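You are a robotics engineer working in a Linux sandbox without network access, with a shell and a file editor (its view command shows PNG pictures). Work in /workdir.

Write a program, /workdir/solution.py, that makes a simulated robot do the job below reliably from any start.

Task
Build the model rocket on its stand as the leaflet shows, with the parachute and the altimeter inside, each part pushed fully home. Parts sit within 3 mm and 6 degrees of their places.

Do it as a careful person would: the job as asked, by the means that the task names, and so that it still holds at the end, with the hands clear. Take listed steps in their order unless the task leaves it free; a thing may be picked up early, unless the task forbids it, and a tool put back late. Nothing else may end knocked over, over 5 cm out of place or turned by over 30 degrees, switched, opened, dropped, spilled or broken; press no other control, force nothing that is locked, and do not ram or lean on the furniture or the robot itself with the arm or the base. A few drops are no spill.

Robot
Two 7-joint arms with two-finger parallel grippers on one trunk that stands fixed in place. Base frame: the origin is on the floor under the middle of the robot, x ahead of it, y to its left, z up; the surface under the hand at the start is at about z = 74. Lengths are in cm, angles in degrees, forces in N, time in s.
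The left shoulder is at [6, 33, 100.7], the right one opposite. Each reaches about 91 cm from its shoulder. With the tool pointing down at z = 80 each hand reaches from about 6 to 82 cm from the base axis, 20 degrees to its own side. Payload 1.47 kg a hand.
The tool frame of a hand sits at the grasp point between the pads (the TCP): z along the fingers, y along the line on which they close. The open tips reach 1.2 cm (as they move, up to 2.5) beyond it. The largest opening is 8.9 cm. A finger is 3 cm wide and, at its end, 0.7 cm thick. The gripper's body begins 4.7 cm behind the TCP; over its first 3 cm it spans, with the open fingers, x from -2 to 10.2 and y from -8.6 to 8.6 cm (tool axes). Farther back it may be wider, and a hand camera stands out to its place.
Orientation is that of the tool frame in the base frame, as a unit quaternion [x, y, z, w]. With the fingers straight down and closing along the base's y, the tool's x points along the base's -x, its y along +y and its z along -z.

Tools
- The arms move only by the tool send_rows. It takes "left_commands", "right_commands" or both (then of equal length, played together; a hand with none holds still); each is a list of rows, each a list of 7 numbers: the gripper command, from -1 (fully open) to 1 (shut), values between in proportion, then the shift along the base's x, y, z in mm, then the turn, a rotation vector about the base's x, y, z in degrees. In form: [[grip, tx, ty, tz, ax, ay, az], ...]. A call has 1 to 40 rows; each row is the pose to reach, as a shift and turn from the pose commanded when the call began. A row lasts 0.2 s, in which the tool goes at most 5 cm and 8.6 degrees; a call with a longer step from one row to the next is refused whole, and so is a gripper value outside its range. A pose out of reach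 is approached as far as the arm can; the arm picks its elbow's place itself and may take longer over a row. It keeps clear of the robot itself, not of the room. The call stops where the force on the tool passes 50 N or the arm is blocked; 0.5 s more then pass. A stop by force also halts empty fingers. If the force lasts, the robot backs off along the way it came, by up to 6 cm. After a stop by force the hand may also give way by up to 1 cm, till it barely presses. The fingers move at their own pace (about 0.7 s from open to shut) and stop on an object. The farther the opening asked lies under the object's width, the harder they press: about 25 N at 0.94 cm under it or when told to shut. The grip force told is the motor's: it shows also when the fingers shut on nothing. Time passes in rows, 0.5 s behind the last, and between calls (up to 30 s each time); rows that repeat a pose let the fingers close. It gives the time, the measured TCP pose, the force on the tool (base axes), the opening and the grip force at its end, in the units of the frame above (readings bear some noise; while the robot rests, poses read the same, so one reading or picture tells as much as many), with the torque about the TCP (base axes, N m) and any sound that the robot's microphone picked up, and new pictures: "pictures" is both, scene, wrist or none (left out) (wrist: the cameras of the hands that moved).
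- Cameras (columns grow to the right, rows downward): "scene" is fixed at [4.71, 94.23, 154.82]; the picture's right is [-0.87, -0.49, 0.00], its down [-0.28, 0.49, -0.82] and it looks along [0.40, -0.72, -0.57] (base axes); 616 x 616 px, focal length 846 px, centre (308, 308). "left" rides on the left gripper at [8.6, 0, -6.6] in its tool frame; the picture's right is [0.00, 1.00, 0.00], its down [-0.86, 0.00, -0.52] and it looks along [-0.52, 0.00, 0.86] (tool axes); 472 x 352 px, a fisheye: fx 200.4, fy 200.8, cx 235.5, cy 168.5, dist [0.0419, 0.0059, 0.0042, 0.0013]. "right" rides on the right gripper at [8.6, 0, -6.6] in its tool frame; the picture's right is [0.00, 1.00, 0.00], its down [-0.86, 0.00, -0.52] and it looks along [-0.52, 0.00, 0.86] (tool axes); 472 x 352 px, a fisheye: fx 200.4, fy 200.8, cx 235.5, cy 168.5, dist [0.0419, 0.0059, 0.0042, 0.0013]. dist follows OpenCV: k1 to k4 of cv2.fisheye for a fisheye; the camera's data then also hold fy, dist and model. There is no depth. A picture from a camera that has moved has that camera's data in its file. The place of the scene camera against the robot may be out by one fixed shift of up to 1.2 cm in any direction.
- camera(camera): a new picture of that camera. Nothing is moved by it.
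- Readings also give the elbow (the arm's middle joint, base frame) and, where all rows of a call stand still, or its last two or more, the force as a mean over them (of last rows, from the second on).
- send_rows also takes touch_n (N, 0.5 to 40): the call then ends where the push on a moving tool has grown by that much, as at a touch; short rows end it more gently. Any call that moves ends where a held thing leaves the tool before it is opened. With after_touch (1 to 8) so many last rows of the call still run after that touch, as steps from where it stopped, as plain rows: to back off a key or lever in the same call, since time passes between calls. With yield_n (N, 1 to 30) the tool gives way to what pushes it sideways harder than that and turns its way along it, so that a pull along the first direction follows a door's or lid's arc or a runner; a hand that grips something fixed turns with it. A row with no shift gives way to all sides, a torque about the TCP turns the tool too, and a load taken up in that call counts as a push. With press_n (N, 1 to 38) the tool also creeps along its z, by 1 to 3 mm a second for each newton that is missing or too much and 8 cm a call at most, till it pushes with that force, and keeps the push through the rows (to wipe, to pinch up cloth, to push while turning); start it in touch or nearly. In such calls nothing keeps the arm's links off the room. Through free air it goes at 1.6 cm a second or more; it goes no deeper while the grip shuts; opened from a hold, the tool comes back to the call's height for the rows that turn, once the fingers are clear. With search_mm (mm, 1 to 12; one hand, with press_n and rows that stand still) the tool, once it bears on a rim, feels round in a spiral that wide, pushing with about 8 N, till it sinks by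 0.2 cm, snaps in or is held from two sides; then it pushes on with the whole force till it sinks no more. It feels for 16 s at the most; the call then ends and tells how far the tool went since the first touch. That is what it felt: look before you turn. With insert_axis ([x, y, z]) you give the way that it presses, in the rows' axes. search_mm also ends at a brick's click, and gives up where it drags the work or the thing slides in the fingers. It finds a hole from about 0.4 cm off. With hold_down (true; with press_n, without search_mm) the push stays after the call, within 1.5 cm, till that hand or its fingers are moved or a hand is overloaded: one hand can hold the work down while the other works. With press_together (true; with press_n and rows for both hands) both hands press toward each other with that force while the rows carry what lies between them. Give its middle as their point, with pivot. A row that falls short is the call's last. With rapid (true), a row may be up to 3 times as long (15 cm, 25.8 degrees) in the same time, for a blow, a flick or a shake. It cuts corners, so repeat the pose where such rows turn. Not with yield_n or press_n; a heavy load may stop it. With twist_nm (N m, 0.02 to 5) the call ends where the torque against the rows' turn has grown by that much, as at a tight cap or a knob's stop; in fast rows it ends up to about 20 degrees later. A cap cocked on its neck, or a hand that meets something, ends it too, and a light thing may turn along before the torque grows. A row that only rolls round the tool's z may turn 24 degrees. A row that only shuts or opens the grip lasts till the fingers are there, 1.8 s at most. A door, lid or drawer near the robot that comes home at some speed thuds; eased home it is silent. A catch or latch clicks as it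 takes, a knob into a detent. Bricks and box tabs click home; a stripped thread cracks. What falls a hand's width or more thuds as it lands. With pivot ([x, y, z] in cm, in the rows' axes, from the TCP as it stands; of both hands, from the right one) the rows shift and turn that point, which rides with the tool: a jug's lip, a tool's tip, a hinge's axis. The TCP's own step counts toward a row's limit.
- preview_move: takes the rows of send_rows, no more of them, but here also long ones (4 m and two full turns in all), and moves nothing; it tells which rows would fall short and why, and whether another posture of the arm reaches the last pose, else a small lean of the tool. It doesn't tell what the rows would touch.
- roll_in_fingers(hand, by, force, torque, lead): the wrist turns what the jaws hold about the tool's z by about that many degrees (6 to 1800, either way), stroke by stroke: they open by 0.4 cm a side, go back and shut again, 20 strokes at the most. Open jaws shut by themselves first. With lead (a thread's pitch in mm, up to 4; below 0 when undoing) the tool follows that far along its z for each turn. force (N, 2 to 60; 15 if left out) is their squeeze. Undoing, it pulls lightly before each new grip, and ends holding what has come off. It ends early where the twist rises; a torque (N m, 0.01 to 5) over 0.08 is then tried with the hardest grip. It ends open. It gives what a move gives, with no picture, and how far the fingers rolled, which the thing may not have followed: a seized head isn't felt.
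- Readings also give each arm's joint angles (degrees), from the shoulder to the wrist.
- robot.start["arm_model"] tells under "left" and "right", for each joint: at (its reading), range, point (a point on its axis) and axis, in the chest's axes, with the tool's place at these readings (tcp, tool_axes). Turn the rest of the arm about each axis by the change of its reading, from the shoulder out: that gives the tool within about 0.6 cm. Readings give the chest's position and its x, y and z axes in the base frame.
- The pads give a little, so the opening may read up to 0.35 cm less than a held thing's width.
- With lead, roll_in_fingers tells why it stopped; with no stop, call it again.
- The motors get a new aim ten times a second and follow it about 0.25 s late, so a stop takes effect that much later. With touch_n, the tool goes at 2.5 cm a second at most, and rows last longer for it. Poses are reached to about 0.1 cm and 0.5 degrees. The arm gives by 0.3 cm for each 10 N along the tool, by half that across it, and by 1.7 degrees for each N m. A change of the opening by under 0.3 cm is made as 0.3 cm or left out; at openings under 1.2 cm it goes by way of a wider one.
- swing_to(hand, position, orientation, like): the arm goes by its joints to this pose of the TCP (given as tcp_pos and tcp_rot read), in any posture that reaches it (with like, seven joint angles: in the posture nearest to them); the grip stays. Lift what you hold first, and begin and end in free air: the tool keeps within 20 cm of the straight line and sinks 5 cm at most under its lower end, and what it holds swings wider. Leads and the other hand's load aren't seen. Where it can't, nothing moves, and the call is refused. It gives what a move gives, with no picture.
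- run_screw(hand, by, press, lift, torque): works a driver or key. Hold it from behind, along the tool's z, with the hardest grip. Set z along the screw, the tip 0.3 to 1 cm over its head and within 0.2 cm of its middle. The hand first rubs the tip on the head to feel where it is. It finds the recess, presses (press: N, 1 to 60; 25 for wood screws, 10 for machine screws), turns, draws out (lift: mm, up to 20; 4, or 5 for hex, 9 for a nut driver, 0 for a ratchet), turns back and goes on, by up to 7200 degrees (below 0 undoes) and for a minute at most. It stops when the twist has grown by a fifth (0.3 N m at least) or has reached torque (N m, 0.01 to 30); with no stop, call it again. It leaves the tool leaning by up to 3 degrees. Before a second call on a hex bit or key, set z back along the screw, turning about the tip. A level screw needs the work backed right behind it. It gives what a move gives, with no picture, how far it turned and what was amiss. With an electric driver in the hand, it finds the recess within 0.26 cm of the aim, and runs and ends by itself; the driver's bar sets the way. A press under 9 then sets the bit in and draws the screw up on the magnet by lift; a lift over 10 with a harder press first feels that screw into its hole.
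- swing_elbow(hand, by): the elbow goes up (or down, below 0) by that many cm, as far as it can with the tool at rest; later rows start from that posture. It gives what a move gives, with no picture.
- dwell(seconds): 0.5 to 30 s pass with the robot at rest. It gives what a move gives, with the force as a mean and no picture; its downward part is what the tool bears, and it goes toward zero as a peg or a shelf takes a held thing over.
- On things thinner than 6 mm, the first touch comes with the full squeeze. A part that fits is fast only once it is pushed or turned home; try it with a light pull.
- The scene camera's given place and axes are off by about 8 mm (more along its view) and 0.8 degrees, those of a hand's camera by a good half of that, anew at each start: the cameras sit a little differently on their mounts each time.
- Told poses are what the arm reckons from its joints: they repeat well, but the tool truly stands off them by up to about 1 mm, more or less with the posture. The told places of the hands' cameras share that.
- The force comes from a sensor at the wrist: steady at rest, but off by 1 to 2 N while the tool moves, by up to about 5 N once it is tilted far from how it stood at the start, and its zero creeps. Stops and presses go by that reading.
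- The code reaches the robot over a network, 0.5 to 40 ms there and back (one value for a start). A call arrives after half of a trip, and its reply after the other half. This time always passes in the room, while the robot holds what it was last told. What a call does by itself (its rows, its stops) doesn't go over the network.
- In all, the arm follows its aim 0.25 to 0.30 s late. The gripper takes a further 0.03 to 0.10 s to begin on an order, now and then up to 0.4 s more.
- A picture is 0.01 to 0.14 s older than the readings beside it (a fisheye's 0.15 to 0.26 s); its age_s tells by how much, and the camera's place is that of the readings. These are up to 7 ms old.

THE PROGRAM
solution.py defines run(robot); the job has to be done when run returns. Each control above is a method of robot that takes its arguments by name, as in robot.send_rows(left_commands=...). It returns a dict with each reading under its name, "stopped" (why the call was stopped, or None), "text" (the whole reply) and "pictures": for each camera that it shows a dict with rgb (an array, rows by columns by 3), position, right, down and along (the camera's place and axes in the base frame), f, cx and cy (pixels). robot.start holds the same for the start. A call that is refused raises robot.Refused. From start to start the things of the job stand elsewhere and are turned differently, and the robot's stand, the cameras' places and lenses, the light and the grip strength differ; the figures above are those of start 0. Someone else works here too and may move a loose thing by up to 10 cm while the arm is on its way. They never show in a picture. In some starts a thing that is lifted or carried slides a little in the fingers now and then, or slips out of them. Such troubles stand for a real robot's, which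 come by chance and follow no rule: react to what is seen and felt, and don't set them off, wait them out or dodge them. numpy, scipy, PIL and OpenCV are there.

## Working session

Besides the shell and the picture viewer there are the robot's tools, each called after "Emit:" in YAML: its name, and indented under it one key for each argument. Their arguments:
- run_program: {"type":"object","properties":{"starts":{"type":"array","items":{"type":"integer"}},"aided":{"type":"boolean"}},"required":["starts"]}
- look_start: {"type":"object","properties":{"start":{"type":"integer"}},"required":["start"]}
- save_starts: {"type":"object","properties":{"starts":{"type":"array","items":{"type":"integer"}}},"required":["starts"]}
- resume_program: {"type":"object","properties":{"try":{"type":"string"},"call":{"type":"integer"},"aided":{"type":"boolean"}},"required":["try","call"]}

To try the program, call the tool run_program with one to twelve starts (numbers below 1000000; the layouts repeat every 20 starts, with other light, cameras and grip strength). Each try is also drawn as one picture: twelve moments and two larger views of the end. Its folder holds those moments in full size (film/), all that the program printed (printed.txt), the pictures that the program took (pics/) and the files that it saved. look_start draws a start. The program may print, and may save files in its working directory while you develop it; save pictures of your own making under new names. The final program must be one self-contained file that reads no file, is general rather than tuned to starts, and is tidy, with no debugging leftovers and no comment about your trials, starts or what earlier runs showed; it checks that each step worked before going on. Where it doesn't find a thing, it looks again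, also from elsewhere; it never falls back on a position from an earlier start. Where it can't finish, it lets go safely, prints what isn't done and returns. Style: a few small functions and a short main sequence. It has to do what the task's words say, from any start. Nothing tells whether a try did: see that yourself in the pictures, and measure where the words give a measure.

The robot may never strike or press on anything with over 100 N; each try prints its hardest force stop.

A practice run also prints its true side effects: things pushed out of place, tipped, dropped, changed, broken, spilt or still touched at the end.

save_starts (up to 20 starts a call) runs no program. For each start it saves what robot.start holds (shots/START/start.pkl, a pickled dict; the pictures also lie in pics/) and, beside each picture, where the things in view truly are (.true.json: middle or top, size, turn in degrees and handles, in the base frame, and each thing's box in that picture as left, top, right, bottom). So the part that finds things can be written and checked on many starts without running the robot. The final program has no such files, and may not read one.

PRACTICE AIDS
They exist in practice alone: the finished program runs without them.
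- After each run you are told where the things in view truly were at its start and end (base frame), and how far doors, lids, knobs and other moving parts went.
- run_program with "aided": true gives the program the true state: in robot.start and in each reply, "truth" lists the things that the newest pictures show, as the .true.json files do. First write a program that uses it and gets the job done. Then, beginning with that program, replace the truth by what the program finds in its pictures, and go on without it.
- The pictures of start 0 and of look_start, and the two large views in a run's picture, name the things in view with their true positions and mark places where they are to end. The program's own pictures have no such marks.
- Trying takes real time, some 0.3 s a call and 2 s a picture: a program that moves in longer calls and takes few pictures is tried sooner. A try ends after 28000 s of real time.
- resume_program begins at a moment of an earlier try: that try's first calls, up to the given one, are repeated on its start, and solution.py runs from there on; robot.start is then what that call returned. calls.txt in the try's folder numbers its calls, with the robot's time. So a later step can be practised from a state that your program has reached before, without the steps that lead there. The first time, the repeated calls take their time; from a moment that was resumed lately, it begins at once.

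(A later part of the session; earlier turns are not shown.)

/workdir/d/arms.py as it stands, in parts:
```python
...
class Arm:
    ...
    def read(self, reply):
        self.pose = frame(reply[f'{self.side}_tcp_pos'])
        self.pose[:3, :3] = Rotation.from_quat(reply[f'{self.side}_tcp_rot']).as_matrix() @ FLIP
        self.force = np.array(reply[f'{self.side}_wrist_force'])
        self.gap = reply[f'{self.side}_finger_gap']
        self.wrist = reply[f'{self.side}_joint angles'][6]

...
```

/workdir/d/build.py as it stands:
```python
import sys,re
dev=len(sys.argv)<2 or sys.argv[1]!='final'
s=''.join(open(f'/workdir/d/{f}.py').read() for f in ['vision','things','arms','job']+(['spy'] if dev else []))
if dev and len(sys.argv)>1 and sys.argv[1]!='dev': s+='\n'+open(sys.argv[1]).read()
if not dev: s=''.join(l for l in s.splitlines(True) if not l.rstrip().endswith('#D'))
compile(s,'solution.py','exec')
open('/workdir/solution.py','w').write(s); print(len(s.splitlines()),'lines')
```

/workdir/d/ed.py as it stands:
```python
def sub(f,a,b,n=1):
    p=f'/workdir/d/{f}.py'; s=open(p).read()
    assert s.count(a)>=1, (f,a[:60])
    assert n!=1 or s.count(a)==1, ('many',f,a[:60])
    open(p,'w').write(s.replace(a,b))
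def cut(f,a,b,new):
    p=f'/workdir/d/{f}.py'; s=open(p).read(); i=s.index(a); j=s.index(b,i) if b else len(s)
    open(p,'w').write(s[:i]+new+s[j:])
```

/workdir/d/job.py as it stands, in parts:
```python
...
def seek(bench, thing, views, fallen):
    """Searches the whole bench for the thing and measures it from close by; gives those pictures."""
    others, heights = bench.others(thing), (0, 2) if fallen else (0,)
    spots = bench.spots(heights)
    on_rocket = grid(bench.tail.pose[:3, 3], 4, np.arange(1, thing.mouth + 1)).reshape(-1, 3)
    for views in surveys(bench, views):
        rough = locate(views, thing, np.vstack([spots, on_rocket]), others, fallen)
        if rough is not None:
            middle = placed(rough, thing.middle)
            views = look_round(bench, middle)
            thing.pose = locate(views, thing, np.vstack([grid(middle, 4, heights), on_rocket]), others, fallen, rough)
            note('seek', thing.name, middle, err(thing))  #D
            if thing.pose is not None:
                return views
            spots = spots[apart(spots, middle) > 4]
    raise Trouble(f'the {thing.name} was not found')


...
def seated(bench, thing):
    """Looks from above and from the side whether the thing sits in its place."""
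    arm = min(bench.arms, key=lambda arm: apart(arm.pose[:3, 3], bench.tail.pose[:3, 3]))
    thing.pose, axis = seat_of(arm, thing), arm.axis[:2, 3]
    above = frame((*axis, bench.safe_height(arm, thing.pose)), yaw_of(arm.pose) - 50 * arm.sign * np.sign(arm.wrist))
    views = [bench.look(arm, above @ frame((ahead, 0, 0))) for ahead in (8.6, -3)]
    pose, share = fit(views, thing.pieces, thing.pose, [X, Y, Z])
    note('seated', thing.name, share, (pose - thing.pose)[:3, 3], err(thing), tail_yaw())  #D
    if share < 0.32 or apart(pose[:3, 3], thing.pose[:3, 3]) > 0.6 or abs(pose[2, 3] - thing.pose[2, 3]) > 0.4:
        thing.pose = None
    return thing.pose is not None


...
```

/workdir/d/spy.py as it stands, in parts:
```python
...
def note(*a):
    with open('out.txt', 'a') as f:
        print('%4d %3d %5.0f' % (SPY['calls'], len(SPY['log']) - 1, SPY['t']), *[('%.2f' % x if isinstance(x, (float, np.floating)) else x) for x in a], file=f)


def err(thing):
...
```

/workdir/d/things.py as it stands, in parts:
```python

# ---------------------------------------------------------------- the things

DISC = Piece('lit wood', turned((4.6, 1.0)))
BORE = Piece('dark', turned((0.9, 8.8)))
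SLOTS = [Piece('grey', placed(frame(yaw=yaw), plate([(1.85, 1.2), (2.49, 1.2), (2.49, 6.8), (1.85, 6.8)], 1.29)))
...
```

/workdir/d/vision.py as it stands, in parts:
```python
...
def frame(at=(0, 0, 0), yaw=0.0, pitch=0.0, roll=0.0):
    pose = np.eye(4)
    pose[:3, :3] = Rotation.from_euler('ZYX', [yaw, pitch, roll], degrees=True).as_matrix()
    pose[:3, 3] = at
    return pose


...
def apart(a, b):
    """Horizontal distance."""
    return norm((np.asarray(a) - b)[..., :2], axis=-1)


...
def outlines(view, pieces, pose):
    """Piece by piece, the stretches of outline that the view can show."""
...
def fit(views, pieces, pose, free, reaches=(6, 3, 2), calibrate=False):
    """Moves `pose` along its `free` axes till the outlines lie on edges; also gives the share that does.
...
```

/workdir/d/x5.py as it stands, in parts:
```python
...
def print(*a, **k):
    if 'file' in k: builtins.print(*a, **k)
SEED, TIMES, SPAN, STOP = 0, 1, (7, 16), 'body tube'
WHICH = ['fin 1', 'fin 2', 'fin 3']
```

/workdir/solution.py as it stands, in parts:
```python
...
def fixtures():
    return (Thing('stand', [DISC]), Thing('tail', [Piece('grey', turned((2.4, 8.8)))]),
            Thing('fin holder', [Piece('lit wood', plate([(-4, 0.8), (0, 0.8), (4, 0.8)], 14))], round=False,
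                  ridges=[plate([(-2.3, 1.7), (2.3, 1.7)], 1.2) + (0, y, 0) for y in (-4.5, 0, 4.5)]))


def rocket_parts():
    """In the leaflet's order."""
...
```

View /workdir/w/m.png

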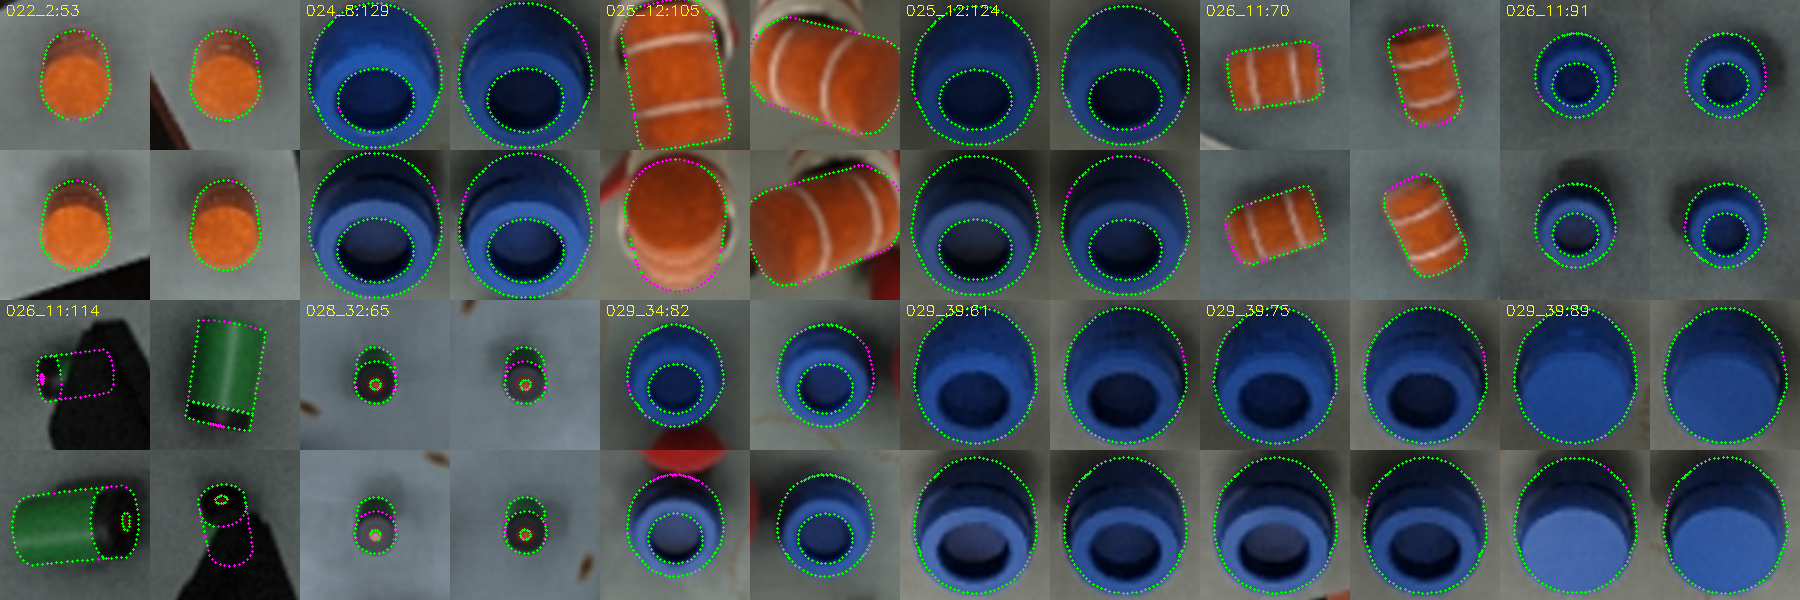

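```bash
cd /workdir; python3 - <<'E'
import sys; sys.path.insert(0,'d')
from ed import *
s=open('d/vision.py').read().rstrip('\n')
s=s.replace("\n\n\n# ---------------------------------------------------------------- the things","@@@")
if '@@@' in s: print('header in vision')
add='''


def upended(thing, pose):
    return pose @ frame(thing.middle, roll=180) @ frame(-thing.middle)


def wrong_way_round(views, thing, pose):
    """For a thing whose ends differ: whether more of its outlines lie on edges when it is turned end for end."""
    def support(pose):
        pose, share = fit(views, thing.pieces, pose, [X, Y, Z], (5, 3, 2))
        return (share - 0.25) * sum(len(points) for view in views for _, points, _, _ in outlines(view, thing.pieces, pose))
    if 180 in thing.rolls: note('   ends', thing.name, pose[:3, 2], support(pose), support(upended(thing, pose)))  #D
    return 180 in thing.rolls and support(upended(thing, pose)) > support(pose)
'''
open('d/vision.py','w').write(open('d/vision.py').read().rstrip('\n')+add)
sub('job',"""            note('seek', thing.name, middle, err(thing))  #D
            if thing.pose is not None:
                return views
""","""            if thing.pose is None: note('seek', thing.name, middle, err(thing))  #D
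            if thing.pose is not None:
                if wrong_way_round(views, thing, thing.pose):
                    thing.pose = upended(thing, thing.pose)
                note('seek', thing.name, middle, err(thing))  #D
                return views
""")
sub('job',"""    if share < 0.32 or apart(pose[:3, 3], thing.pose[:3, 3]) > 0.6 or abs(pose[2, 3] - thing.pose[2, 3]) > 0.4:
        thing.pose = None
""","""    off = (pose - thing.pose)[:3, 3]
    if share < 0.32 or apart(off, 0) > 0.6 or abs(off[2]) > 0.4 or wrong_way_round(views, thing, pose):
        thing.pose = None
""")
s=open('d/x5.py').read()
s=s[:s.index('SEED, TIMES')]+'''SEED, TIMES, SPAN, STOP = 0, 2, (6, 14), 'none'
WHICH = ['parachute', 'coupler', 'altimeter']
_build = build
def build(bench):
    bench.todo[:] = [t for t in bench.todo if t.round]
    _build(bench)
'''
open('d/x7.py','w').write(s)
E
sed -i 's/^LIMIT = .*$//' d/spy.py d/x7.py; python3 d/build.py d/x7.py; tail -5 d/vision.py | cut -c1-100; head -5 d/things.py
```

```text
904 lines
    def support(pose):
        pose, share = fit(views, thing.pieces, pose, [X, Y, Z], (5, 3, 2))
        return (share - 0.25) * sum(len(points) for view in views for _, points, _, _ in outlines(vi
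    if 180 in thing.rolls: note('   ends', thing.name, pose[:3, 2], support(pose), support(upended(t
    return 180 in thing.rolls and support(upended(thing, pose)) > support(pose)


# ---------------------------------------------------------------- the things

DISC = Piece('lit wood', turned((4.6, 1.0)))
```

Emit:
run_program:
  starts: [45,51,55,58]
  aided: true

```text
start 45: the program crashed; ended at 0 s after 0 calls; force stops 0; side effects: none; picture: runs/032_start45/film.png
truly, at the start (base frame, cm): rocket fin middle [37.8, 19.9, 77.3], turned -24.0 degrees; rocket fin middle [36.0, 15.8, 77.3], turned -24.0 degrees; rocket fin middle [34.1, 11.7, 77.3], turned -24.0 degrees; white body tube middle [62.2, 2.9, 78.5], turned -92.0 degrees; packed parachute middle [46.0, -16.0, 76.4], turned 142.0 degrees; blue coupler middle [48.9, 11.0, 75.7], turned 131.0 degrees; rocket altimeter middle [42.7, -5.4, 75.7], turned -92.0 degrees; clear payload tube middle [35.3, -16.5, 76.8], turned -89.0 degrees; red nose cone middle [52.1, 18.4, 77.8], turned 26.0 degrees; fin holder middle [35.9, 15.8, 74.9], turned -114.0 degrees; rocket tail middle [48.1, -1.0, 79.0], turned -90.0 degrees; folded teal t-shirt middle [43.8, 49.8, 77.1], turned -89.0 degrees; folded teal t-shirt middle [44.1, 50.2, 75.0], turned -91.0 degrees
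truly, at the end (base frame, cm): rocket fin middle [37.8, 19.9, 77.3], turned -24.0 degrees; rocket fin middle [36.0, 15.8, 77.3], turned -24.0 degrees; rocket fin middle [34.1, 11.7, 77.3], turned -24.0 degrees; white body tube middle [62.2, 2.9, 78.5], turned -92.0 degrees; packed parachute middle [46.0, -16.0, 76.4], turned 142.0 degrees; blue coupler middle [48.9, 11.0, 75.7], turned 131.0 degrees; rocket altimeter middle [42.7, -5.4, 75.7], turned -92.0 degrees; clear payload tube middle [35.3, -16.5, 76.8], turned -89.0 degrees; red nose cone middle [52.1, 18.4, 77.8], turned 26.0 degrees; fin holder middle [35.9, 15.8, 74.9], turned -114.0 degrees; rocket tail middle [48.1, -1.0, 79.0], turned -90.0 degrees; folded teal t-shirt middle [43.8, 49.8, 77.1], turned -89.0 degrees; folded teal t-shirt middle [44.1, 50.2, 75.0], turned -91.0 degrees
Traceback (most recent call last):
  File "solution.py", line 19, in <module>
    DISC = Piece('lit wood', turned((4.6, 1.0)))
           ^^^^^
NameError: name 'Piece' is not defined

start 51: the program crashed; ended at 0 s after 0 calls; force stops 0; side effects: none; picture: runs/032_start51/film.png
truly, at the start (base frame, cm): rocket fin middle [36.5, 16.0, 77.3], turned 31.0 degrees; rocket fin middle [38.8, 12.1, 77.3], turned 31.0 degrees; rocket fin middle [41.1, 8.2, 77.3], turned 31.0 degrees; white body tube middle [67.0, 10.0, 78.5], turned 172.0 degrees; packed parachute middle [54.2, 8.7, 76.4], turned 103.0 degrees; blue coupler middle [57.3, -16.3, 75.7], turned -55.0 degrees; rocket altimeter middle [55.3, -4.9, 75.7], turned 132.0 degrees; clear payload tube middle [35.8, -28.5, 76.8], turned -108.0 degrees; red nose cone middle [50.9, 20.3, 77.8], turned 159.0 degrees; rocket tail middle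 [48.1, -6.0, 79.0], turned -90.0 degrees; folded teal t-shirt middle [43.8, 44.8, 77.1], turned -89.0 degrees; fin holder middle [38.7, 12.1, 74.9], turned -59.0 degrees; folded teal t-shirt middle [44.1, 45.2, 75.0], turned -91.0 degrees
truly, at the end (base frame, cm): rocket fin middle [36.5, 16.0, 77.3], turned 31.0 degrees; rocket fin middle [38.8, 12.1, 77.3], turned 31.0 degrees; rocket fin middle [41.1, 8.2, 77.3], turned 31.0 degrees; white body tube middle [67.0, 10.0, 78.5], turned 172.0 degrees; packed parachute middle [54.2, 8.7, 76.4], turned 103.0 degrees; blue coupler middle [57.3, -16.3, 75.7], turned -55.0 degrees; rocket altimeter middle [55.3, -4.9, 75.7], turned 132.0 degrees; clear payload tube middle [35.8, -28.5, 76.8], turned -108.0 degrees; red nose cone middle [50.9, 20.3, 77.8], turned 159.0 degrees; rocket tail middle [48.1, -6.0, 79.0], turned -90.0 degrees; folded teal t-shirt middle [43.8, 44.8, 77.1], turned -89.0 degrees; fin holder middle [38.7, 12.1, 74.9], turned -59.0 degrees; folded teal t-shirt middle [44.1, 45.2, 75.0], turned -91.0 degrees
Traceback (most recent call last):
  File "solution.py", line 19, in <module>
    DISC = Piece('lit wood', turned((4.6, 1.0)))
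           ^^^^^
NameError: name 'Piece' is not defined

start 55: the program crashed; ended at 0 s after 0 calls; force stops 0; side effects: none; picture: runs/032_start55/film.png
truly, at the start (base frame, cm): rocket fin middle [42.5, 18.8, 77.3], turned 28.0 degrees; rocket fin middle [44.6, 14.9, 77.3], turned 28.0 degrees; rocket fin middle [46.7, 10.9, 77.3], turned 28.0 degrees; white body tube middle [58.0, 4.0, 78.5], turned -40.0 degrees; packed parachute middle [46.8, -29.9, 76.4], turned -77.0 degrees; blue coupler middle [49.9, -9.3, 75.7], turned 53.0 degrees; rocket altimeter middle [45.8, -17.7, 75.7], turned -128.0 degrees; clear payload tube middle [33.3, -6.0, 76.8], turned 114.0 degrees; red nose cone middle [42.0, 32.1, 77.8], turned -146.0 degrees; rocket tail middle [48.1, -1.0, 79.0], turned -90.0 degrees; fin holder middle [44.5, 14.8, 74.9], turned -62.0 degrees; rocket leaflet middle [74.2, -2.7, 87.3], turned -91.0 degrees
truly, at the end (base frame, cm): rocket fin middle [42.5, 18.8, 77.3], turned 28.0 degrees; rocket fin middle [44.6, 14.9, 77.3], turned 28.0 degrees; rocket fin middle [46.7, 10.9, 77.3], turned 28.0 degrees; white body tube middle [58.0, 4.0, 78.5], turned -40.0 degrees; packed parachute middle [46.8, -29.9, 76.4], turned -77.0 degrees; blue coupler middle [49.9, -9.3, 75.7], turned 53.0 degrees; rocket altimeter middle [45.8, -17.7, 75.7], turned -128.0 degrees; clear payload tube middle [33.3, -6.0, 76.8], turned 114.0 degrees; red nose cone middle [42.0, 32.1, 77.8], turned -146.0 degrees; rocket tail middle [48.1, -1.0, 79.0], turned -90.0 degrees; fin holder middle [44.5, 14.8, 74.9], turned -62.0 degrees; rocket leaflet middle [74.2, -2.7, 87.3], turned -91.0 degrees
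Traceback (most recent call last):
  File "solution.py", line 19, in <module>
    DISC = Piece('lit wood', turned((4.6, 1.0)))
           ^^^^^
NameError: name 'Piece' is not defined

start 58: the program crashed; ended at 0 s after 0 calls; force stops 0; side effects: none; picture: runs/032_start58/film.png
truly, at the start (base frame, cm): rocket fin middle [32.8, 20.5, 77.3], turned 13.0 degrees; rocket fin middle [33.9, 16.1, 77.3], turned 13.0 degrees; rocket fin middle [34.9, 11.7, 77.3], turned 13.0 degrees; white body tube middle [47.5, -11.2, 78.5], turned -38.0 degrees; packed parachute middle [46.8, -20.8, 76.4], turned -13.0 degrees; blue coupler middle [60.6, -4.6, 75.7], turned -53.0 degrees; rocket altimeter middle [60.3, -15.2, 75.7], turned -103.0 degrees; clear payload tube middle [29.7, -11.5, 76.8], turned 103.0 degrees; red nose cone middle [57.1, 25.7, 77.8], turned 165.0 degrees; rocket tail middle [48.1, -1.0, 79.0], turned -90.0 degrees; fin holder middle [33.8, 16.1, 74.9], turned -77.0 degrees
truly, at the end (base frame, cm): rocket fin middle [32.8, 20.5, 77.3], turned 13.0 degrees; rocket fin middle [33.9, 16.1, 77.3], turned 13.0 degrees; rocket fin middle [34.9, 11.7, 77.3], turned 13.0 degrees; white body tube middle [47.5, -11.2, 78.5], turned -38.0 degrees; packed parachute middle [46.8, -20.8, 76.4], turned -13.0 degrees; blue coupler middle [60.6, -4.6, 75.7], turned -53.0 degrees; rocket altimeter middle [60.3, -15.2, 75.7], turned -103.0 degrees; clear payload tube middle [29.7, -11.5, 76.8], turned 103.0 degrees; red nose cone middle [57.1, 25.7, 77.8], turned 165.0 degrees; rocket tail middle [48.1, -1.0, 79.0], turned -90.0 degrees; fin holder middle [33.8, 16.1, 74.9], turned -77.0 degrees
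Traceback (most recent call last):
  File "solution.py", line 19, in <module>
    DISC = Piece('lit wood', turned((4.6, 1.0)))
           ^^^^^
NameError: name 'Piece' is not defined
```

```bash
cd /workdir; python3 - <<'E'
add=open('d/vision.py').read()
s=open('runs/030_start31/solution.py').read(); old=s[:s.index('\n\n# ---------------------------------------------------------------- the things')]
f=open('runs/031_start100/solution.py').read(); f=f[:f.index('\n\n# ---------------------------------------------------------------- the things')]
assert ''.join(l for l in old.splitlines(True) if not l.rstrip().endswith('#D'))==f
open('d/vision.py','w').write(old.rstrip('\n')+add)
b=open('d/build.py').read().replace("compile(s,'solution.py','exec')","import types; m=sys.modules['sol']=types.ModuleType('sol'); exec(compile(s,'solution.py','exec'),m.__dict__); m.rocket_parts(); m.fixtures()")
open('d/build.py','w').write(b)
E
python3 d/build.py final; diff solution.py runs/031_start100/solution.py; python3 d/build.py d/x7.py; cp -r d w/d_backup1
```

```text
1063 lines
316,327d315
< def upended(thing, pose):
<     return pose @ frame(thing.middle, roll=180) @ frame(-thing.middle)
< 
< 
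< def wrong_way_round(views, thing, pose):
<     """For a thing whose ends differ: whether more of its outlines lie on edges when it is turned end for end."""
<     def support(pose):
<         pose, share = fit(views, thing.pieces, pose, [X, Y, Z], (5, 3, 2))
<         return (share - 0.25) * sum(len(points) for view in views for _, points, _, _ in outlines(view, thing.pieces, pose))
<     return 180 in thing.rolls and support(upended(thing, pose)) > support(pose)
< 
< 
642,643d629
<                 if wrong_way_round(views, thing, thing.pose):
<                     thing.pose = upended(thing, thing.pose)
1022,1023c1008
<     off = (pose - thing.pose)[:3, 3]
<     if share < 0.32 or apart(off, 0) > 0.6 or abs(off[2]) > 0.4 or wrong_way_round(views, thing, pose):
---
>     if share < 0.32 or apart(pose[:3, 3], thing.pose[:3, 3]) > 0.6 or abs(pose[2, 3] - thing.pose[2, 3]) > 0.4:
1217 lines
```

Emit:
run_program:
  starts: [45,51,55,58]
  aided: true

```text
start 45: the program ran to its end; ended at 2153 s after 1194 calls; force stops 0; side effects: none; picture: runs/033_start45/film.png
truly, at the start (base frame, cm): rocket fin middle [37.8, 19.9, 77.3], turned -24.0 degrees; rocket fin middle [36.0, 15.8, 77.3], turned -24.0 degrees; rocket fin middle [34.1, 11.7, 77.3], turned -24.0 degrees; white body tube middle [62.2, 2.9, 78.5], turned -92.0 degrees; packed parachute middle [46.0, -16.0, 76.4], turned 142.0 degrees; blue coupler middle [48.9, 11.0, 75.7], turned 131.0 degrees; rocket altimeter middle [42.7, -5.4, 75.7], turned -92.0 degrees; clear payload tube middle [35.3, -16.5, 76.8], turned -89.0 degrees; red nose cone middle [52.1, 18.4, 77.8], turned 26.0 degrees; fin holder middle [35.9, 15.8, 74.9], turned -114.0 degrees; rocket tail middle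 [48.1, -1.0, 79.0], turned -90.0 degrees; folded teal t-shirt middle [43.8, 49.8, 77.1], turned -89.0 degrees; folded teal t-shirt middle [44.1, 50.2, 75.0], turned -91.0 degrees
truly, at the end (base frame, cm): rocket fin middle [37.8, 19.9, 77.3], turned -24.0 degrees; rocket fin middle [36.0, 15.8, 77.3], turned -24.0 degrees; rocket fin middle [34.1, 11.7, 77.3], turned -24.0 degrees; white body tube middle [47.8, -0.9, 85.3], turned -107.0 degrees; blue coupler middle [47.9, -0.9, 90.3], turned 91.0 degrees; rocket altimeter middle [47.8, -0.9, 92.7], turned -120.0 degrees; clear payload tube middle [47.9, -0.9, 93.8], turned -70.0 degrees; red nose cone middle [47.8, -0.8, 99.2], turned -10.0 degrees; folded teal t-shirt middle [43.8, 49.8, 77.1], turned -89.0 degrees; folded teal t-shirt middle [44.1, 50.2, 75.0], turned -91.0 degrees

start 51: the program ran to its end; ended at 1386 s after 801 calls; force stops 0; side effects: none; picture: runs/033_start51/film.png
truly, at the start (base frame, cm): rocket fin middle [36.5, 16.0, 77.3], turned 31.0 degrees; rocket fin middle [38.8, 12.1, 77.3], turned 31.0 degrees; rocket fin middle [41.1, 8.2, 77.3], turned 31.0 degrees; white body tube middle [67.0, 10.0, 78.5], turned 172.0 degrees; packed parachute middle [54.2, 8.7, 76.4], turned 103.0 degrees; blue coupler middle [57.3, -16.3, 75.7], turned -55.0 degrees; rocket altimeter middle [55.3, -4.9, 75.7], turned 132.0 degrees; clear payload tube middle [35.8, -28.5, 76.8], turned -108.0 degrees; red nose cone middle [50.9, 20.3, 77.8], turned 159.0 degrees; rocket tail middle [48.1, -6.0, 79.0], turned -90.0 degrees; folded teal t-shirt middle [43.8, 44.8, 77.1], turned -89.0 degrees; fin holder middle [38.7, 12.1, 74.9], turned -59.0 degrees; folded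 teal t-shirt middle [44.1, 45.2, 75.0], turned -91.0 degrees
truly, at the end (base frame, cm): rocket fin middle [36.5, 16.0, 77.3], turned 31.0 degrees; rocket fin middle [38.8, 12.1, 77.3], turned 31.0 degrees; rocket fin middle [41.1, 8.2, 77.3], turned 31.0 degrees; white body tube middle [47.9, -6.0, 85.3], turned 145.0 degrees; blue coupler middle [47.9, -6.1, 90.3], turned 9.0 degrees; rocket altimeter middle [48.0, -6.0, 92.7], turned 109.0 degrees; clear payload tube middle [47.9, -6.1, 93.8], turned -71.0 degrees; red nose cone middle [47.9, -6.0, 99.2], turned 130.0 degrees; folded teal t-shirt middle [43.8, 44.8, 77.1], turned -89.0 degrees; folded teal t-shirt middle [44.1, 45.2, 75.0], turned -91.0 degrees

start 55: the program ran to its end; ended at 1338 s after 790 calls; force stops 0; side effects: none; picture: runs/033_start55/film.png
truly, at the start (base frame, cm): rocket fin middle [42.5, 18.8, 77.3], turned 28.0 degrees; rocket fin middle [44.6, 14.9, 77.3], turned 28.0 degrees; rocket fin middle [46.7, 10.9, 77.3], turned 28.0 degrees; white body tube middle [58.0, 4.0, 78.5], turned -40.0 degrees; packed parachute middle [46.8, -29.9, 76.4], turned -77.0 degrees; blue coupler middle [49.9, -9.3, 75.7], turned 53.0 degrees; rocket altimeter middle [45.8, -17.7, 75.7], turned -128.0 degrees; clear payload tube middle [33.3, -6.0, 76.8], turned 114.0 degrees; red nose cone middle [42.0, 32.1, 77.8], turned -146.0 degrees; rocket tail middle [48.1, -1.0, 79.0], turned -90.0 degrees; fin holder middle [44.5, 14.8, 74.9], turned -62.0 degrees; rocket leaflet middle [74.2, -2.7, 87.3], turned -91.0 degrees
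truly, at the end (base frame, cm): rocket fin middle [42.5, 18.8, 77.3], turned 28.0 degrees; rocket fin middle [44.6, 14.9, 77.3], turned 28.0 degrees; rocket fin middle [46.7, 10.9, 77.3], turned 28.0 degrees; white body tube middle [47.9, -1.0, 85.3], turned -69.0 degrees; blue coupler middle [47.9, -1.0, 90.3], turned 40.0 degrees; rocket altimeter middle [47.9, -1.0, 92.7], turned 104.0 degrees; clear payload tube middle [47.9, -1.0, 93.8], turned 105.0 degrees; red nose cone middle [47.8, -1.0, 99.2], turned 179.0 degrees; folded teal t-shirt middle [43.8, 49.8, 77.1], turned -89.0 degrees; folded teal t-shirt middle [44.1, 50.2, 75.0], turned -91.0 degrees

start 58: the program ran to its end; ended at 1230 s after 748 calls; force stops 0; side effects: none; picture: runs/033_start58/film.png
truly, at the start (base frame, cm): rocket fin middle [32.8, 20.5, 77.3], turned 13.0 degrees; rocket fin middle [33.9, 16.1, 77.3], turned 13.0 degrees; rocket fin middle [34.9, 11.7, 77.3], turned 13.0 degrees; white body tube middle [47.5, -11.2, 78.5], turned -38.0 degrees; packed parachute middle [46.8, -20.8, 76.4], turned -13.0 degrees; blue coupler middle [60.6, -4.6, 75.7], turned -53.0 degrees; rocket altimeter middle [60.3, -15.2, 75.7], turned -103.0 degrees; clear payload tube middle [29.7, -11.5, 76.8], turned 103.0 degrees; red nose cone middle [57.1, 25.7, 77.8], turned 165.0 degrees; rocket tail middle [48.1, -1.0, 79.0], turned -90.0 degrees; fin holder middle [33.8, 16.1, 74.9], turned -77.0 degrees
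truly, at the end (base frame, cm): rocket fin middle [32.8, 20.5, 77.3], turned 13.0 degrees; rocket fin middle [33.9, 16.1, 77.3], turned 13.0 degrees; rocket fin middle [34.9, 11.7, 77.3], turned 13.0 degrees; white body tube middle [47.7, -1.0, 85.3], turned -39.0 degrees; blue coupler middle [47.8, -0.9, 90.3], turned 128.0 degrees; rocket altimeter middle [79.0, -15.3, 75.1], turned -90.0 degrees; clear payload tube middle [29.7, -11.5, 76.8], turned 103.0 degrees; red nose cone middle [57.1, 25.7, 77.8], turned 165.0 degrees; folded teal t-shirt middle [43.8, 49.8, 77.1], turned -89.0 degrees; folded teal t-shirt middle [44.1, 50.2, 75.0], turned -91.0 degrees
```

```bash
cd /workdir && python3 -W ignore d/s.py 33 | head -120; grep -h ' ends ' runs/033_*/out.txt | head -60
```

```text
== 033_start45
 138  30  parach right | DROP parachute [46.18, -15.83, 97.7]
 139  30  parach right | TROUBLE the parachute slipped out of the fingers
 185  42  parach right | seek parachute err [ 0.11 0.19 -0.1 ] true [39.9, -10.8, 75.7] tilt 90/90
 188  42  parache left | grasp parachute left yaw 89.49 up 1.00 rel 0.00 cost 0.30 room 2.03
 215  46  parache left | DROP parachute [48.79, -0.43, 99.03]
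 216  46  parache left | TROUBLE the parachute slipped out of the fingers
 228  48  parache left | seated parachute 0.21 [-0.35 0.2 -0.25] err [ 0.69 0.49 -5.5 ] true [47.2, -1.4, 90.7] tilt 0/48 [0.0]
 266  58  parache left | seek parachute err [0.03 0.03 0.15] true [47.2, -1.4, 90.7] tilt 132/48
 269  58  parach right | grasp parachute right yaw -146.38 up 1.00 rel -0.71 cost 2.82 room 0.45
 302  63  parach right | in hand parachute 0.77 [ 0.11 -0.04 0. ] gap 3.20 TRUE [-0.13 0.06 0.01] tilt 179
 333  67  coupler left | DROP coupler [48.94, 10.92, 97.06]
 334  67  coupler left | TROUBLE the coupler slipped out of the fingers
 346  69  coupler left | seated coupler 0.22 [0.12 0.25 0.9 ] err [ 3.51 -10.99 14.53] true [44.4, 10.0, 75.8] tilt 0/0 [0.0]
 384  79  coupler left | seek coupler err [ 0.13 -0.03 -0.06] true [44.4, 10.0, 75.8] tilt 0/0
 398  83  coupler left | seek nose cone err [ 0.08 0.01 -0.03] true [53.2, 20.4, 77.9] tilt 0/0
 409  85  coupler left | DROP coupler [44.54, 9.87, 91.28]
 410  85  coupler left | TROUBLE the coupler slipped out of the fingers
 418  87  coupler left | seated coupler 0.21 [0.01 0.19 0.32] err [ 0.21 -14.79 14.53] true [47.7, 13.8, 75.8] tilt 0/0 [0.0]
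 456  97  coupler left | seek coupler err [ 0.13 0.03 -0.06] true [47.7, 13.8, 75.8] tilt 0/0
 493 102  coupler left | DRAG altimeter [42.8 -5.37 75.65] [-0.97 -0.26 0. ] 0.00
 498 102  coupler left | short right [36.19 -7.1 79.85] 120.15 [ 0.86 0.23 -11.6 0. 0. 0. ]
 499 102  coupler left | TROUBLE there was no room to take the altimeter
 506 104  coupler left | seated altimeter 0.32 [-0.07 0.09 -1.47] err [ 7.09 4.69 17.55] true [40.8, -5.6, 75.1] tilt 0/90 [0.0]
 544 114  coupler left | seek altimeter err [ 0.01 0.06 -0.01] true [40.8, -5.6, 75.1] tilt 90/90
 546 114  coupler left | DRAG altimeter [40.81 -5.54 75.09] [ 0.26 -0.97 0. ] 1.18
 551 114  coupler left | short right [ 42.53 -12.06 78.6 ] 135.23 [ 0.17 -0.74 -11.4 0.06 -0.15 0. ]
 552 114  coupler left | TROUBLE there was no room to take the altimeter
 559 116  coupler left | seated altimeter 0.33 [-0.04 0.08 -1.31] err [ 6.89 5.49 17.55] true [41.0, -6.4, 75.1] tilt 0/90 [0.0]
 597 126  coupler left | seek altimeter err [ 0.09 0.05 -0.01] true [41.0, -6.4, 75.1] tilt 90/90
 600 126  altime right | grasp altimeter right yaw -79.67 up 1.00 rel 0.00 cost 7.29 room -0.11
 608 128  altime right | TROUBLE the altimeter has to be taken anew
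 641 134  altime right | grasp altimeter right yaw -89.89 up 1.00 rel 0.00 cost 0.21 room 2.18
 669 138  altime right | DROP altimeter [47.5, -0.63, 98.91]
 670 138  altime right | TROUBLE the altimeter slipped out of the fingers
 682 140  altime right | seated altimeter 0.29 [-0. 0.06 -1.5 ] err [10.41 13.91 17.55] true [37.5, -14.9, 75.1] tilt 0/90 [0.0]
 720 150  altime right | seek altimeter err [ 0.07 0.06 -0.01] true [37.5, -14.9, 75.1] tilt 90/90
 722 150  altime right | DRAG altimeter [ 37.57 -14.84 75.09] [0.87 0.5 0. ] -0.51
 727 150  altime right | short right [ 43.5 -11.36 78.57] 105.28 [ -0.46 -0.4 -16.5 0.14 0.18 -0.07]
 728 150  altime right | TROUBLE there was no room to take the altimeter
 735 152  altime right | seated altimeter 0.29 [ 0.02 0.09 -1.46] err [10.09 13.79 17.55] true [37.8, -14.7, 75.1] tilt 0/90 [0.0]
 773 162  altime right | seek altimeter err [ 0.06 0. -0.01] true [37.8, -14.7, 75.1] tilt 90/90
 775 162  altime right | DRAG altimeter [ 37.86 -14.7 75.09] [-0.26 0.97 0. ] -0.51
 781 162  altime right | TROUBLE there was no room to take the altimeter
 788 164  altime right | seated altimeter 0.33 [ 0.06 0.09 -1.42] err [10.69 10.29 17.55] true [37.2, -11.2, 75.1] tilt 0/90 [0.0]
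 826 174  altime right | seek altimeter err [ 0.12 0.05 -0.01] true [37.2, -11.2, 75.1] tilt 90/90
 829 174  altime right | grasp altimeter right yaw -63.79 up 1.00 rel 0.00 cost 0.27 room 1.78
 858 178  altime right | DROP altimeter [47.48, -0.56, 98.92]
 859 178  altime right | TROUBLE the altimeter slipped out of the fingers
 871 180  altime right | seated altimeter 0.18 [-0.11 0.14 0.91] err [-0.39 0.41 -0.35] true [48.3, -1.4, 93.0] tilt 0/68 [0.0]
 909 190  altime right | seek altimeter err [0.07 0.03 0.05] true [48.3, -1.4, 93.0] tilt 69/68
 912 190  altimer left | grasp altimeter left yaw 125.88 up 0.92 rel 0.00 cost 5.31 room -0.04
 931 193  altimer left | confirm altimeter 0.39 [-0.47 -0.14 0. ] err [ 0.02 0.62 -0.67] true [41.9, -12.3, 111.2] tilt 0/2
 934 194  altimer left | confirm altimeter 0.32 [-0.33 0.16 0. ] err [ 0.18 0.96 -0.77] true [41.9, -12.3, 111.3] tilt 0/2
 943 194  altimer left | touch [0. 0. 0.57]
 945 195  altimer left | in hand altimeter 0.61 [ 0.75 0.09 -0. ] gap 2.20 TRUE [0.94 0.03 0.06] tilt 2
 993 196  altimer left | in hand altimeter 0.63 [0.74 0.09 0. ] gap 2.20 TRUE [0.96 0.01 0.05] tilt 1
1043 196  altimer left | TROUBLE the altimeter does not go in
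1083 203  altime right | confirm altimeter 0.80 [-0.89 -0.05 -0. ] err [ 0.08 0.03 -0.05] true [47.7, -25.9, 75.7] tilt 0/0
1117 208  clear  right | confirm clear tube 0.97 [-0.17 0.73 0. ] err [0.06 0.08 0. ] true [34.8, -16.7, 76.8] tilt 0/0
1188 217  nose ce left | END []
== 033_start51
 136  30  parache left | DROP parachute [54.39, 8.49, 99.59]
 137  30  parache left | TROUBLE the parachute slipped out of the fingers
 183  42  parache left | seek parachute err [0.05 0.09 0. ] true [44.4, 0.2, 75.6] tilt 90/90
 186  42  parach right | grasp parachute right yaw -12.30 up 0.94 rel -0.34 cost 4.33 room 0.17
 218  46  parach right | DROP parachute [47.17, -5.43, 99.06]
 219  46  parach right | TROUBLE the parachute slipped out of the fingers
 231  48  parach right | seated parachute 0.16 [0.16 0.26 0.33] err [-0.25 0.35 -5.5 ] true [48.2, -6.4, 90.7] tilt 0/46 [0.0]
 269  58  parach right | seek parachute err [ 0.04 0.13 -0.12] true [48.2, -6.4, 90.7] tilt 45/46
 322  65  couple right | DROP coupler [57.37, -16.17, 95.07]
 323  65  couple right | TROUBLE the coupler slipped out of the fingers
 331  67  couple right | seated coupler 0.23 [0.2 0.12 1.16] err [-9.42 11.93 14.53] true [57.3, -17.8, 75.8] tilt 0/0 [0.0]
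 369  77  couple right | seek coupler err [ 0.06 0.05 -0.06] true [57.3, -17.8, 75.8] tilt 0/0
 380  79  couple right | DROP coupler [57.27, -17.66, 93.15]
 381  79  couple right | TROUBLE the coupler slipped out of the fingers
 389  81  couple right | seated coupler 0.20 [0.22 0.15 1.14] err [-16.52 12.93 14.23] true [64.4, -18.8, 76.1] tilt 0/90 [0.0]
 427  91  couple right | seek coupler err [0.08 0.01 0.05] true [64.4, -18.8, 76.1] tilt 90/90
 430  91  couple right | grasp coupler right yaw 168.72 up 1.00 rel 0.00 cost 0.55 room 7.72
 460  95  couple right | touch [ 0. 0. -0.37]
 492 100  altime right | DROP altimeter [55.31, -4.9, 95.63]
 493 100  altime right | TROUBLE the altimeter slipped out of the fingers
 502 102  altime right | seated altimeter 0.29 [ 0.05 0.16 -0.88] err [ -3.12 -10.37 17.55] true [51.0, 4.5, 75.1] tilt 0/90 [0.0]
 540 112  altime right | seek altimeter err [ 0.14 -0.14 -0.01] true [51.0, 4.5, 75.1] tilt 90/90
 543 112  altime right | grasp altimeter right yaw -66.38 up 1.00 rel 0.00 cost 0.49 room 2.12
 553 114  altime right | >> ['heard: thud', 'stopped in row 5 (right hand): the held thing left the tool; the commanded pose is now the measured one']
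 553 114  altime right | TROUBLE the altimeter slipped out of the fingers
 561 116  altime right | seated altimeter 0.31 [ 0.09 0.13 -1.01] err [-12.82 -12.57 17.55] true [60.7, 6.7, 75.1] tilt 0/90 [0.0]
 599 126  altime right | seek altimeter err [ 0.18 -0.07 -0.01] true [60.7, 6.7, 75.1] tilt 90/90
 602 126  altimer left | grasp altimeter left yaw 135.40 up 1.00 rel 0.00 cost 0.46 room 6.69
 630 130  altimer left | DROP altimeter [48.4, -5.48, 98.94]
 631 130  altimer left | TROUBLE the altimeter slipped out of the fingers
 643 132  altimer left | seated altimeter 0.19 [0.11 0.02 1.81] err [ 0.68 0.33 -0.35] true [47.2, -6.2, 93.0] tilt 0/61 [0.0]
 681 142  altimer left | seek altimeter err [ 0. 0.09 -0.05] true [47.2, -6.2, 93.0] tilt 60/61
 795 157  nose ce left | END []
== 033_start55
 136  30  parach right | DROP parachute [46.99, -29.67, 88.06]
 137  30  parach right | TROUBLE the parachute slipped out of the fingers
 184  42  parach right | seek parachute err [ 0.13 0.11 -0.18] true [48.0, -30.4, 76.4] tilt 0/0
 195  44  parach right | DROP parachute [48.13, -30.3, 97.68]
 196  44  parach right | TROUBLE the parachute slipped out of the fingers
 242  56  parach right | seek parachute err [-0. 0.21 -0.1 ] true [33.5, -26.6, 75.7] tilt 90/90
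 245  56  parach right | grasp parachute right yaw 154.63 up 1.00 rel 0.00 cost 0.25 room 7.66
 311  65  coupler left | DROP coupler [49.9, -9.34, 83.64]
 312  65  coupler left | TROUBLE the coupler slipped out of the fingers
 326  67  coupler left | seated coupler 0.21 [ 0.12 0.05 -0.12] err [-2.45 8.31 14.53] true [50.3, -9.3, 75.8] tilt 0/0 [0.0]
 364  77  coupler left | seek coupler err [ 0.11 0.21 -0.06] true [50.3, -9.3, 75.8] tilt 0/0
 379  79  couple right | DROP coupler [50.43, -9.11, 97.43]
 380  79  couple right | TROUBLE the coupler slipped out of the fingers
 389  81  couple right | seated coupler 0.24 [ 0.1 -0.09 0.02] err [ 4.27 12.13 14.53] true [43.6, -13.0, 75.8] tilt 0/0 [0.0]
 427  91  couple right | seek coupler err [ 0.06 0.18 -0.06] true [43.6, -13.0, 75.8] tilt 0/0
 473  98  altime right | DROP altimeter [45.85, -17.59, 91.63]
 474  98  altime right | TROUBLE the altimeter slipped out of the fingers
 483 100  altime right | seated altimeter 0.28 [ 0.08 -0.05 -1.04] err [12.37 17.73 17.55] true [35.5, -18.6, 75.1] tilt 0/90 [0.0]
 521 110  altime right | seek altimeter err [ 0.17 0.16 -0.01] true [35.5, -18.6, 75.1] tilt 90/90
 524 110  altime right | grasp altimeter right yaw -174.96 up 1.00 rel 0.00 cost 0.24 room 4.48
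 552 114  altime right | DROP altimeter [47.31, -0.74, 98.95]
 553 114  altime right | TROUBLE the altimeter slipped out of the fingers
 565 116  altime right | seated altimeter 0.31 [ 0.02 -0.06 -1.48] err [-14.05 13.31 17.55] true [61.9, -14.3, 75.1] tilt 0/90 [0.0]
 603 126  altime right | seek altimeter err [ 0.05 0.18 -0.01] true [61.9, -14.3, 75.1] tilt 90/90
 384  79   676    ends coupler [ 0. -0. -1.] 239.50 370.75
 456  97   825    ends coupler [ 0. -0. -1.] 241.50 370.50
 491 102   886    ends coupler [0. 0. 1.] 223.00 143.75
 544 114   986    ends altimeter [-0.98 -0.18  0.  ] 147.25 100.25
 597 126  1095    ends altimeter [-0.98 -0.18  0.  ] 151.25 111.25
 720 150  1325    ends altimeter [ 0.43 -0.9   0.  ] 199.75 94.25
 773 162  1437    ends altimeter [ 0.42 -0.91  0.  ] 223.75 104.75
 826 174  1548    ends altimeter [ 0.44 -0.9   0.  ] 164.00 99.25
 909 190  1709    ends altimeter [ 0.58 -0.73  0.37] 251.50 122.75
1111 207  2032    ends altimeter [0. 0. 1.] 91.25 -19.94
 369  77   637    ends coupler [0. 0. 1.] 276.05 168.00
 427  91   744    ends coupler [ 0.98 -0.2   0.  ] 189.75 187.50
 480  98   843    ends coupler [0. 0. 1.] 223.75 137.00
 540 112   944    ends altimeter [ 0.4  -0.92  0.  ] 151.00 86.50
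 599 126  1050    ends altimeter [ 0.71 -0.7   0.  ] 142.50 93.25
 681 142  1206    ends altimeter [-0.77 -0.4   0.49] 238.75 99.05
 721 147  1270    ends altimeter [0. 0. 1.] 86.50 -24.18
 364  77   605    ends coupler [0. 0. 1.] 265.00 161.75
 427  91   718    ends coupler [ 0. -0. -1.] 229.25 340.25
 462  96   778    ends coupler [0. 0. 1.] 229.75 133.25
 521 110   874    ends altimeter [1.   0.09 0.  ] 245.00 122.58
 603 126  1027    ends altimeter [-0.05  1.    0.  ] 129.00 70.50
 658 139  1128    ends altimeter [-0.04  1.    0.  ] 134.25 76.75
 709 146  1220    ends altimeter [0. 0. 1.] 71.00 -22.66
 350  76   608    ends coupler [ 0. -0. -1.] 182.49 172.25
 437  92   778    ends coupler [-0.15 -0.65  0.75] 391.25 273.75
 476  97   843    ends coupler [0. 0. 1.] 225.25 142.75
 537 111   946    ends altimeter [ 1. -0.  0.] 142.50 87.00Exception ignored on flushing sys.stdout:
BrokenPipeError: [Errno 32] Broken pipe
```

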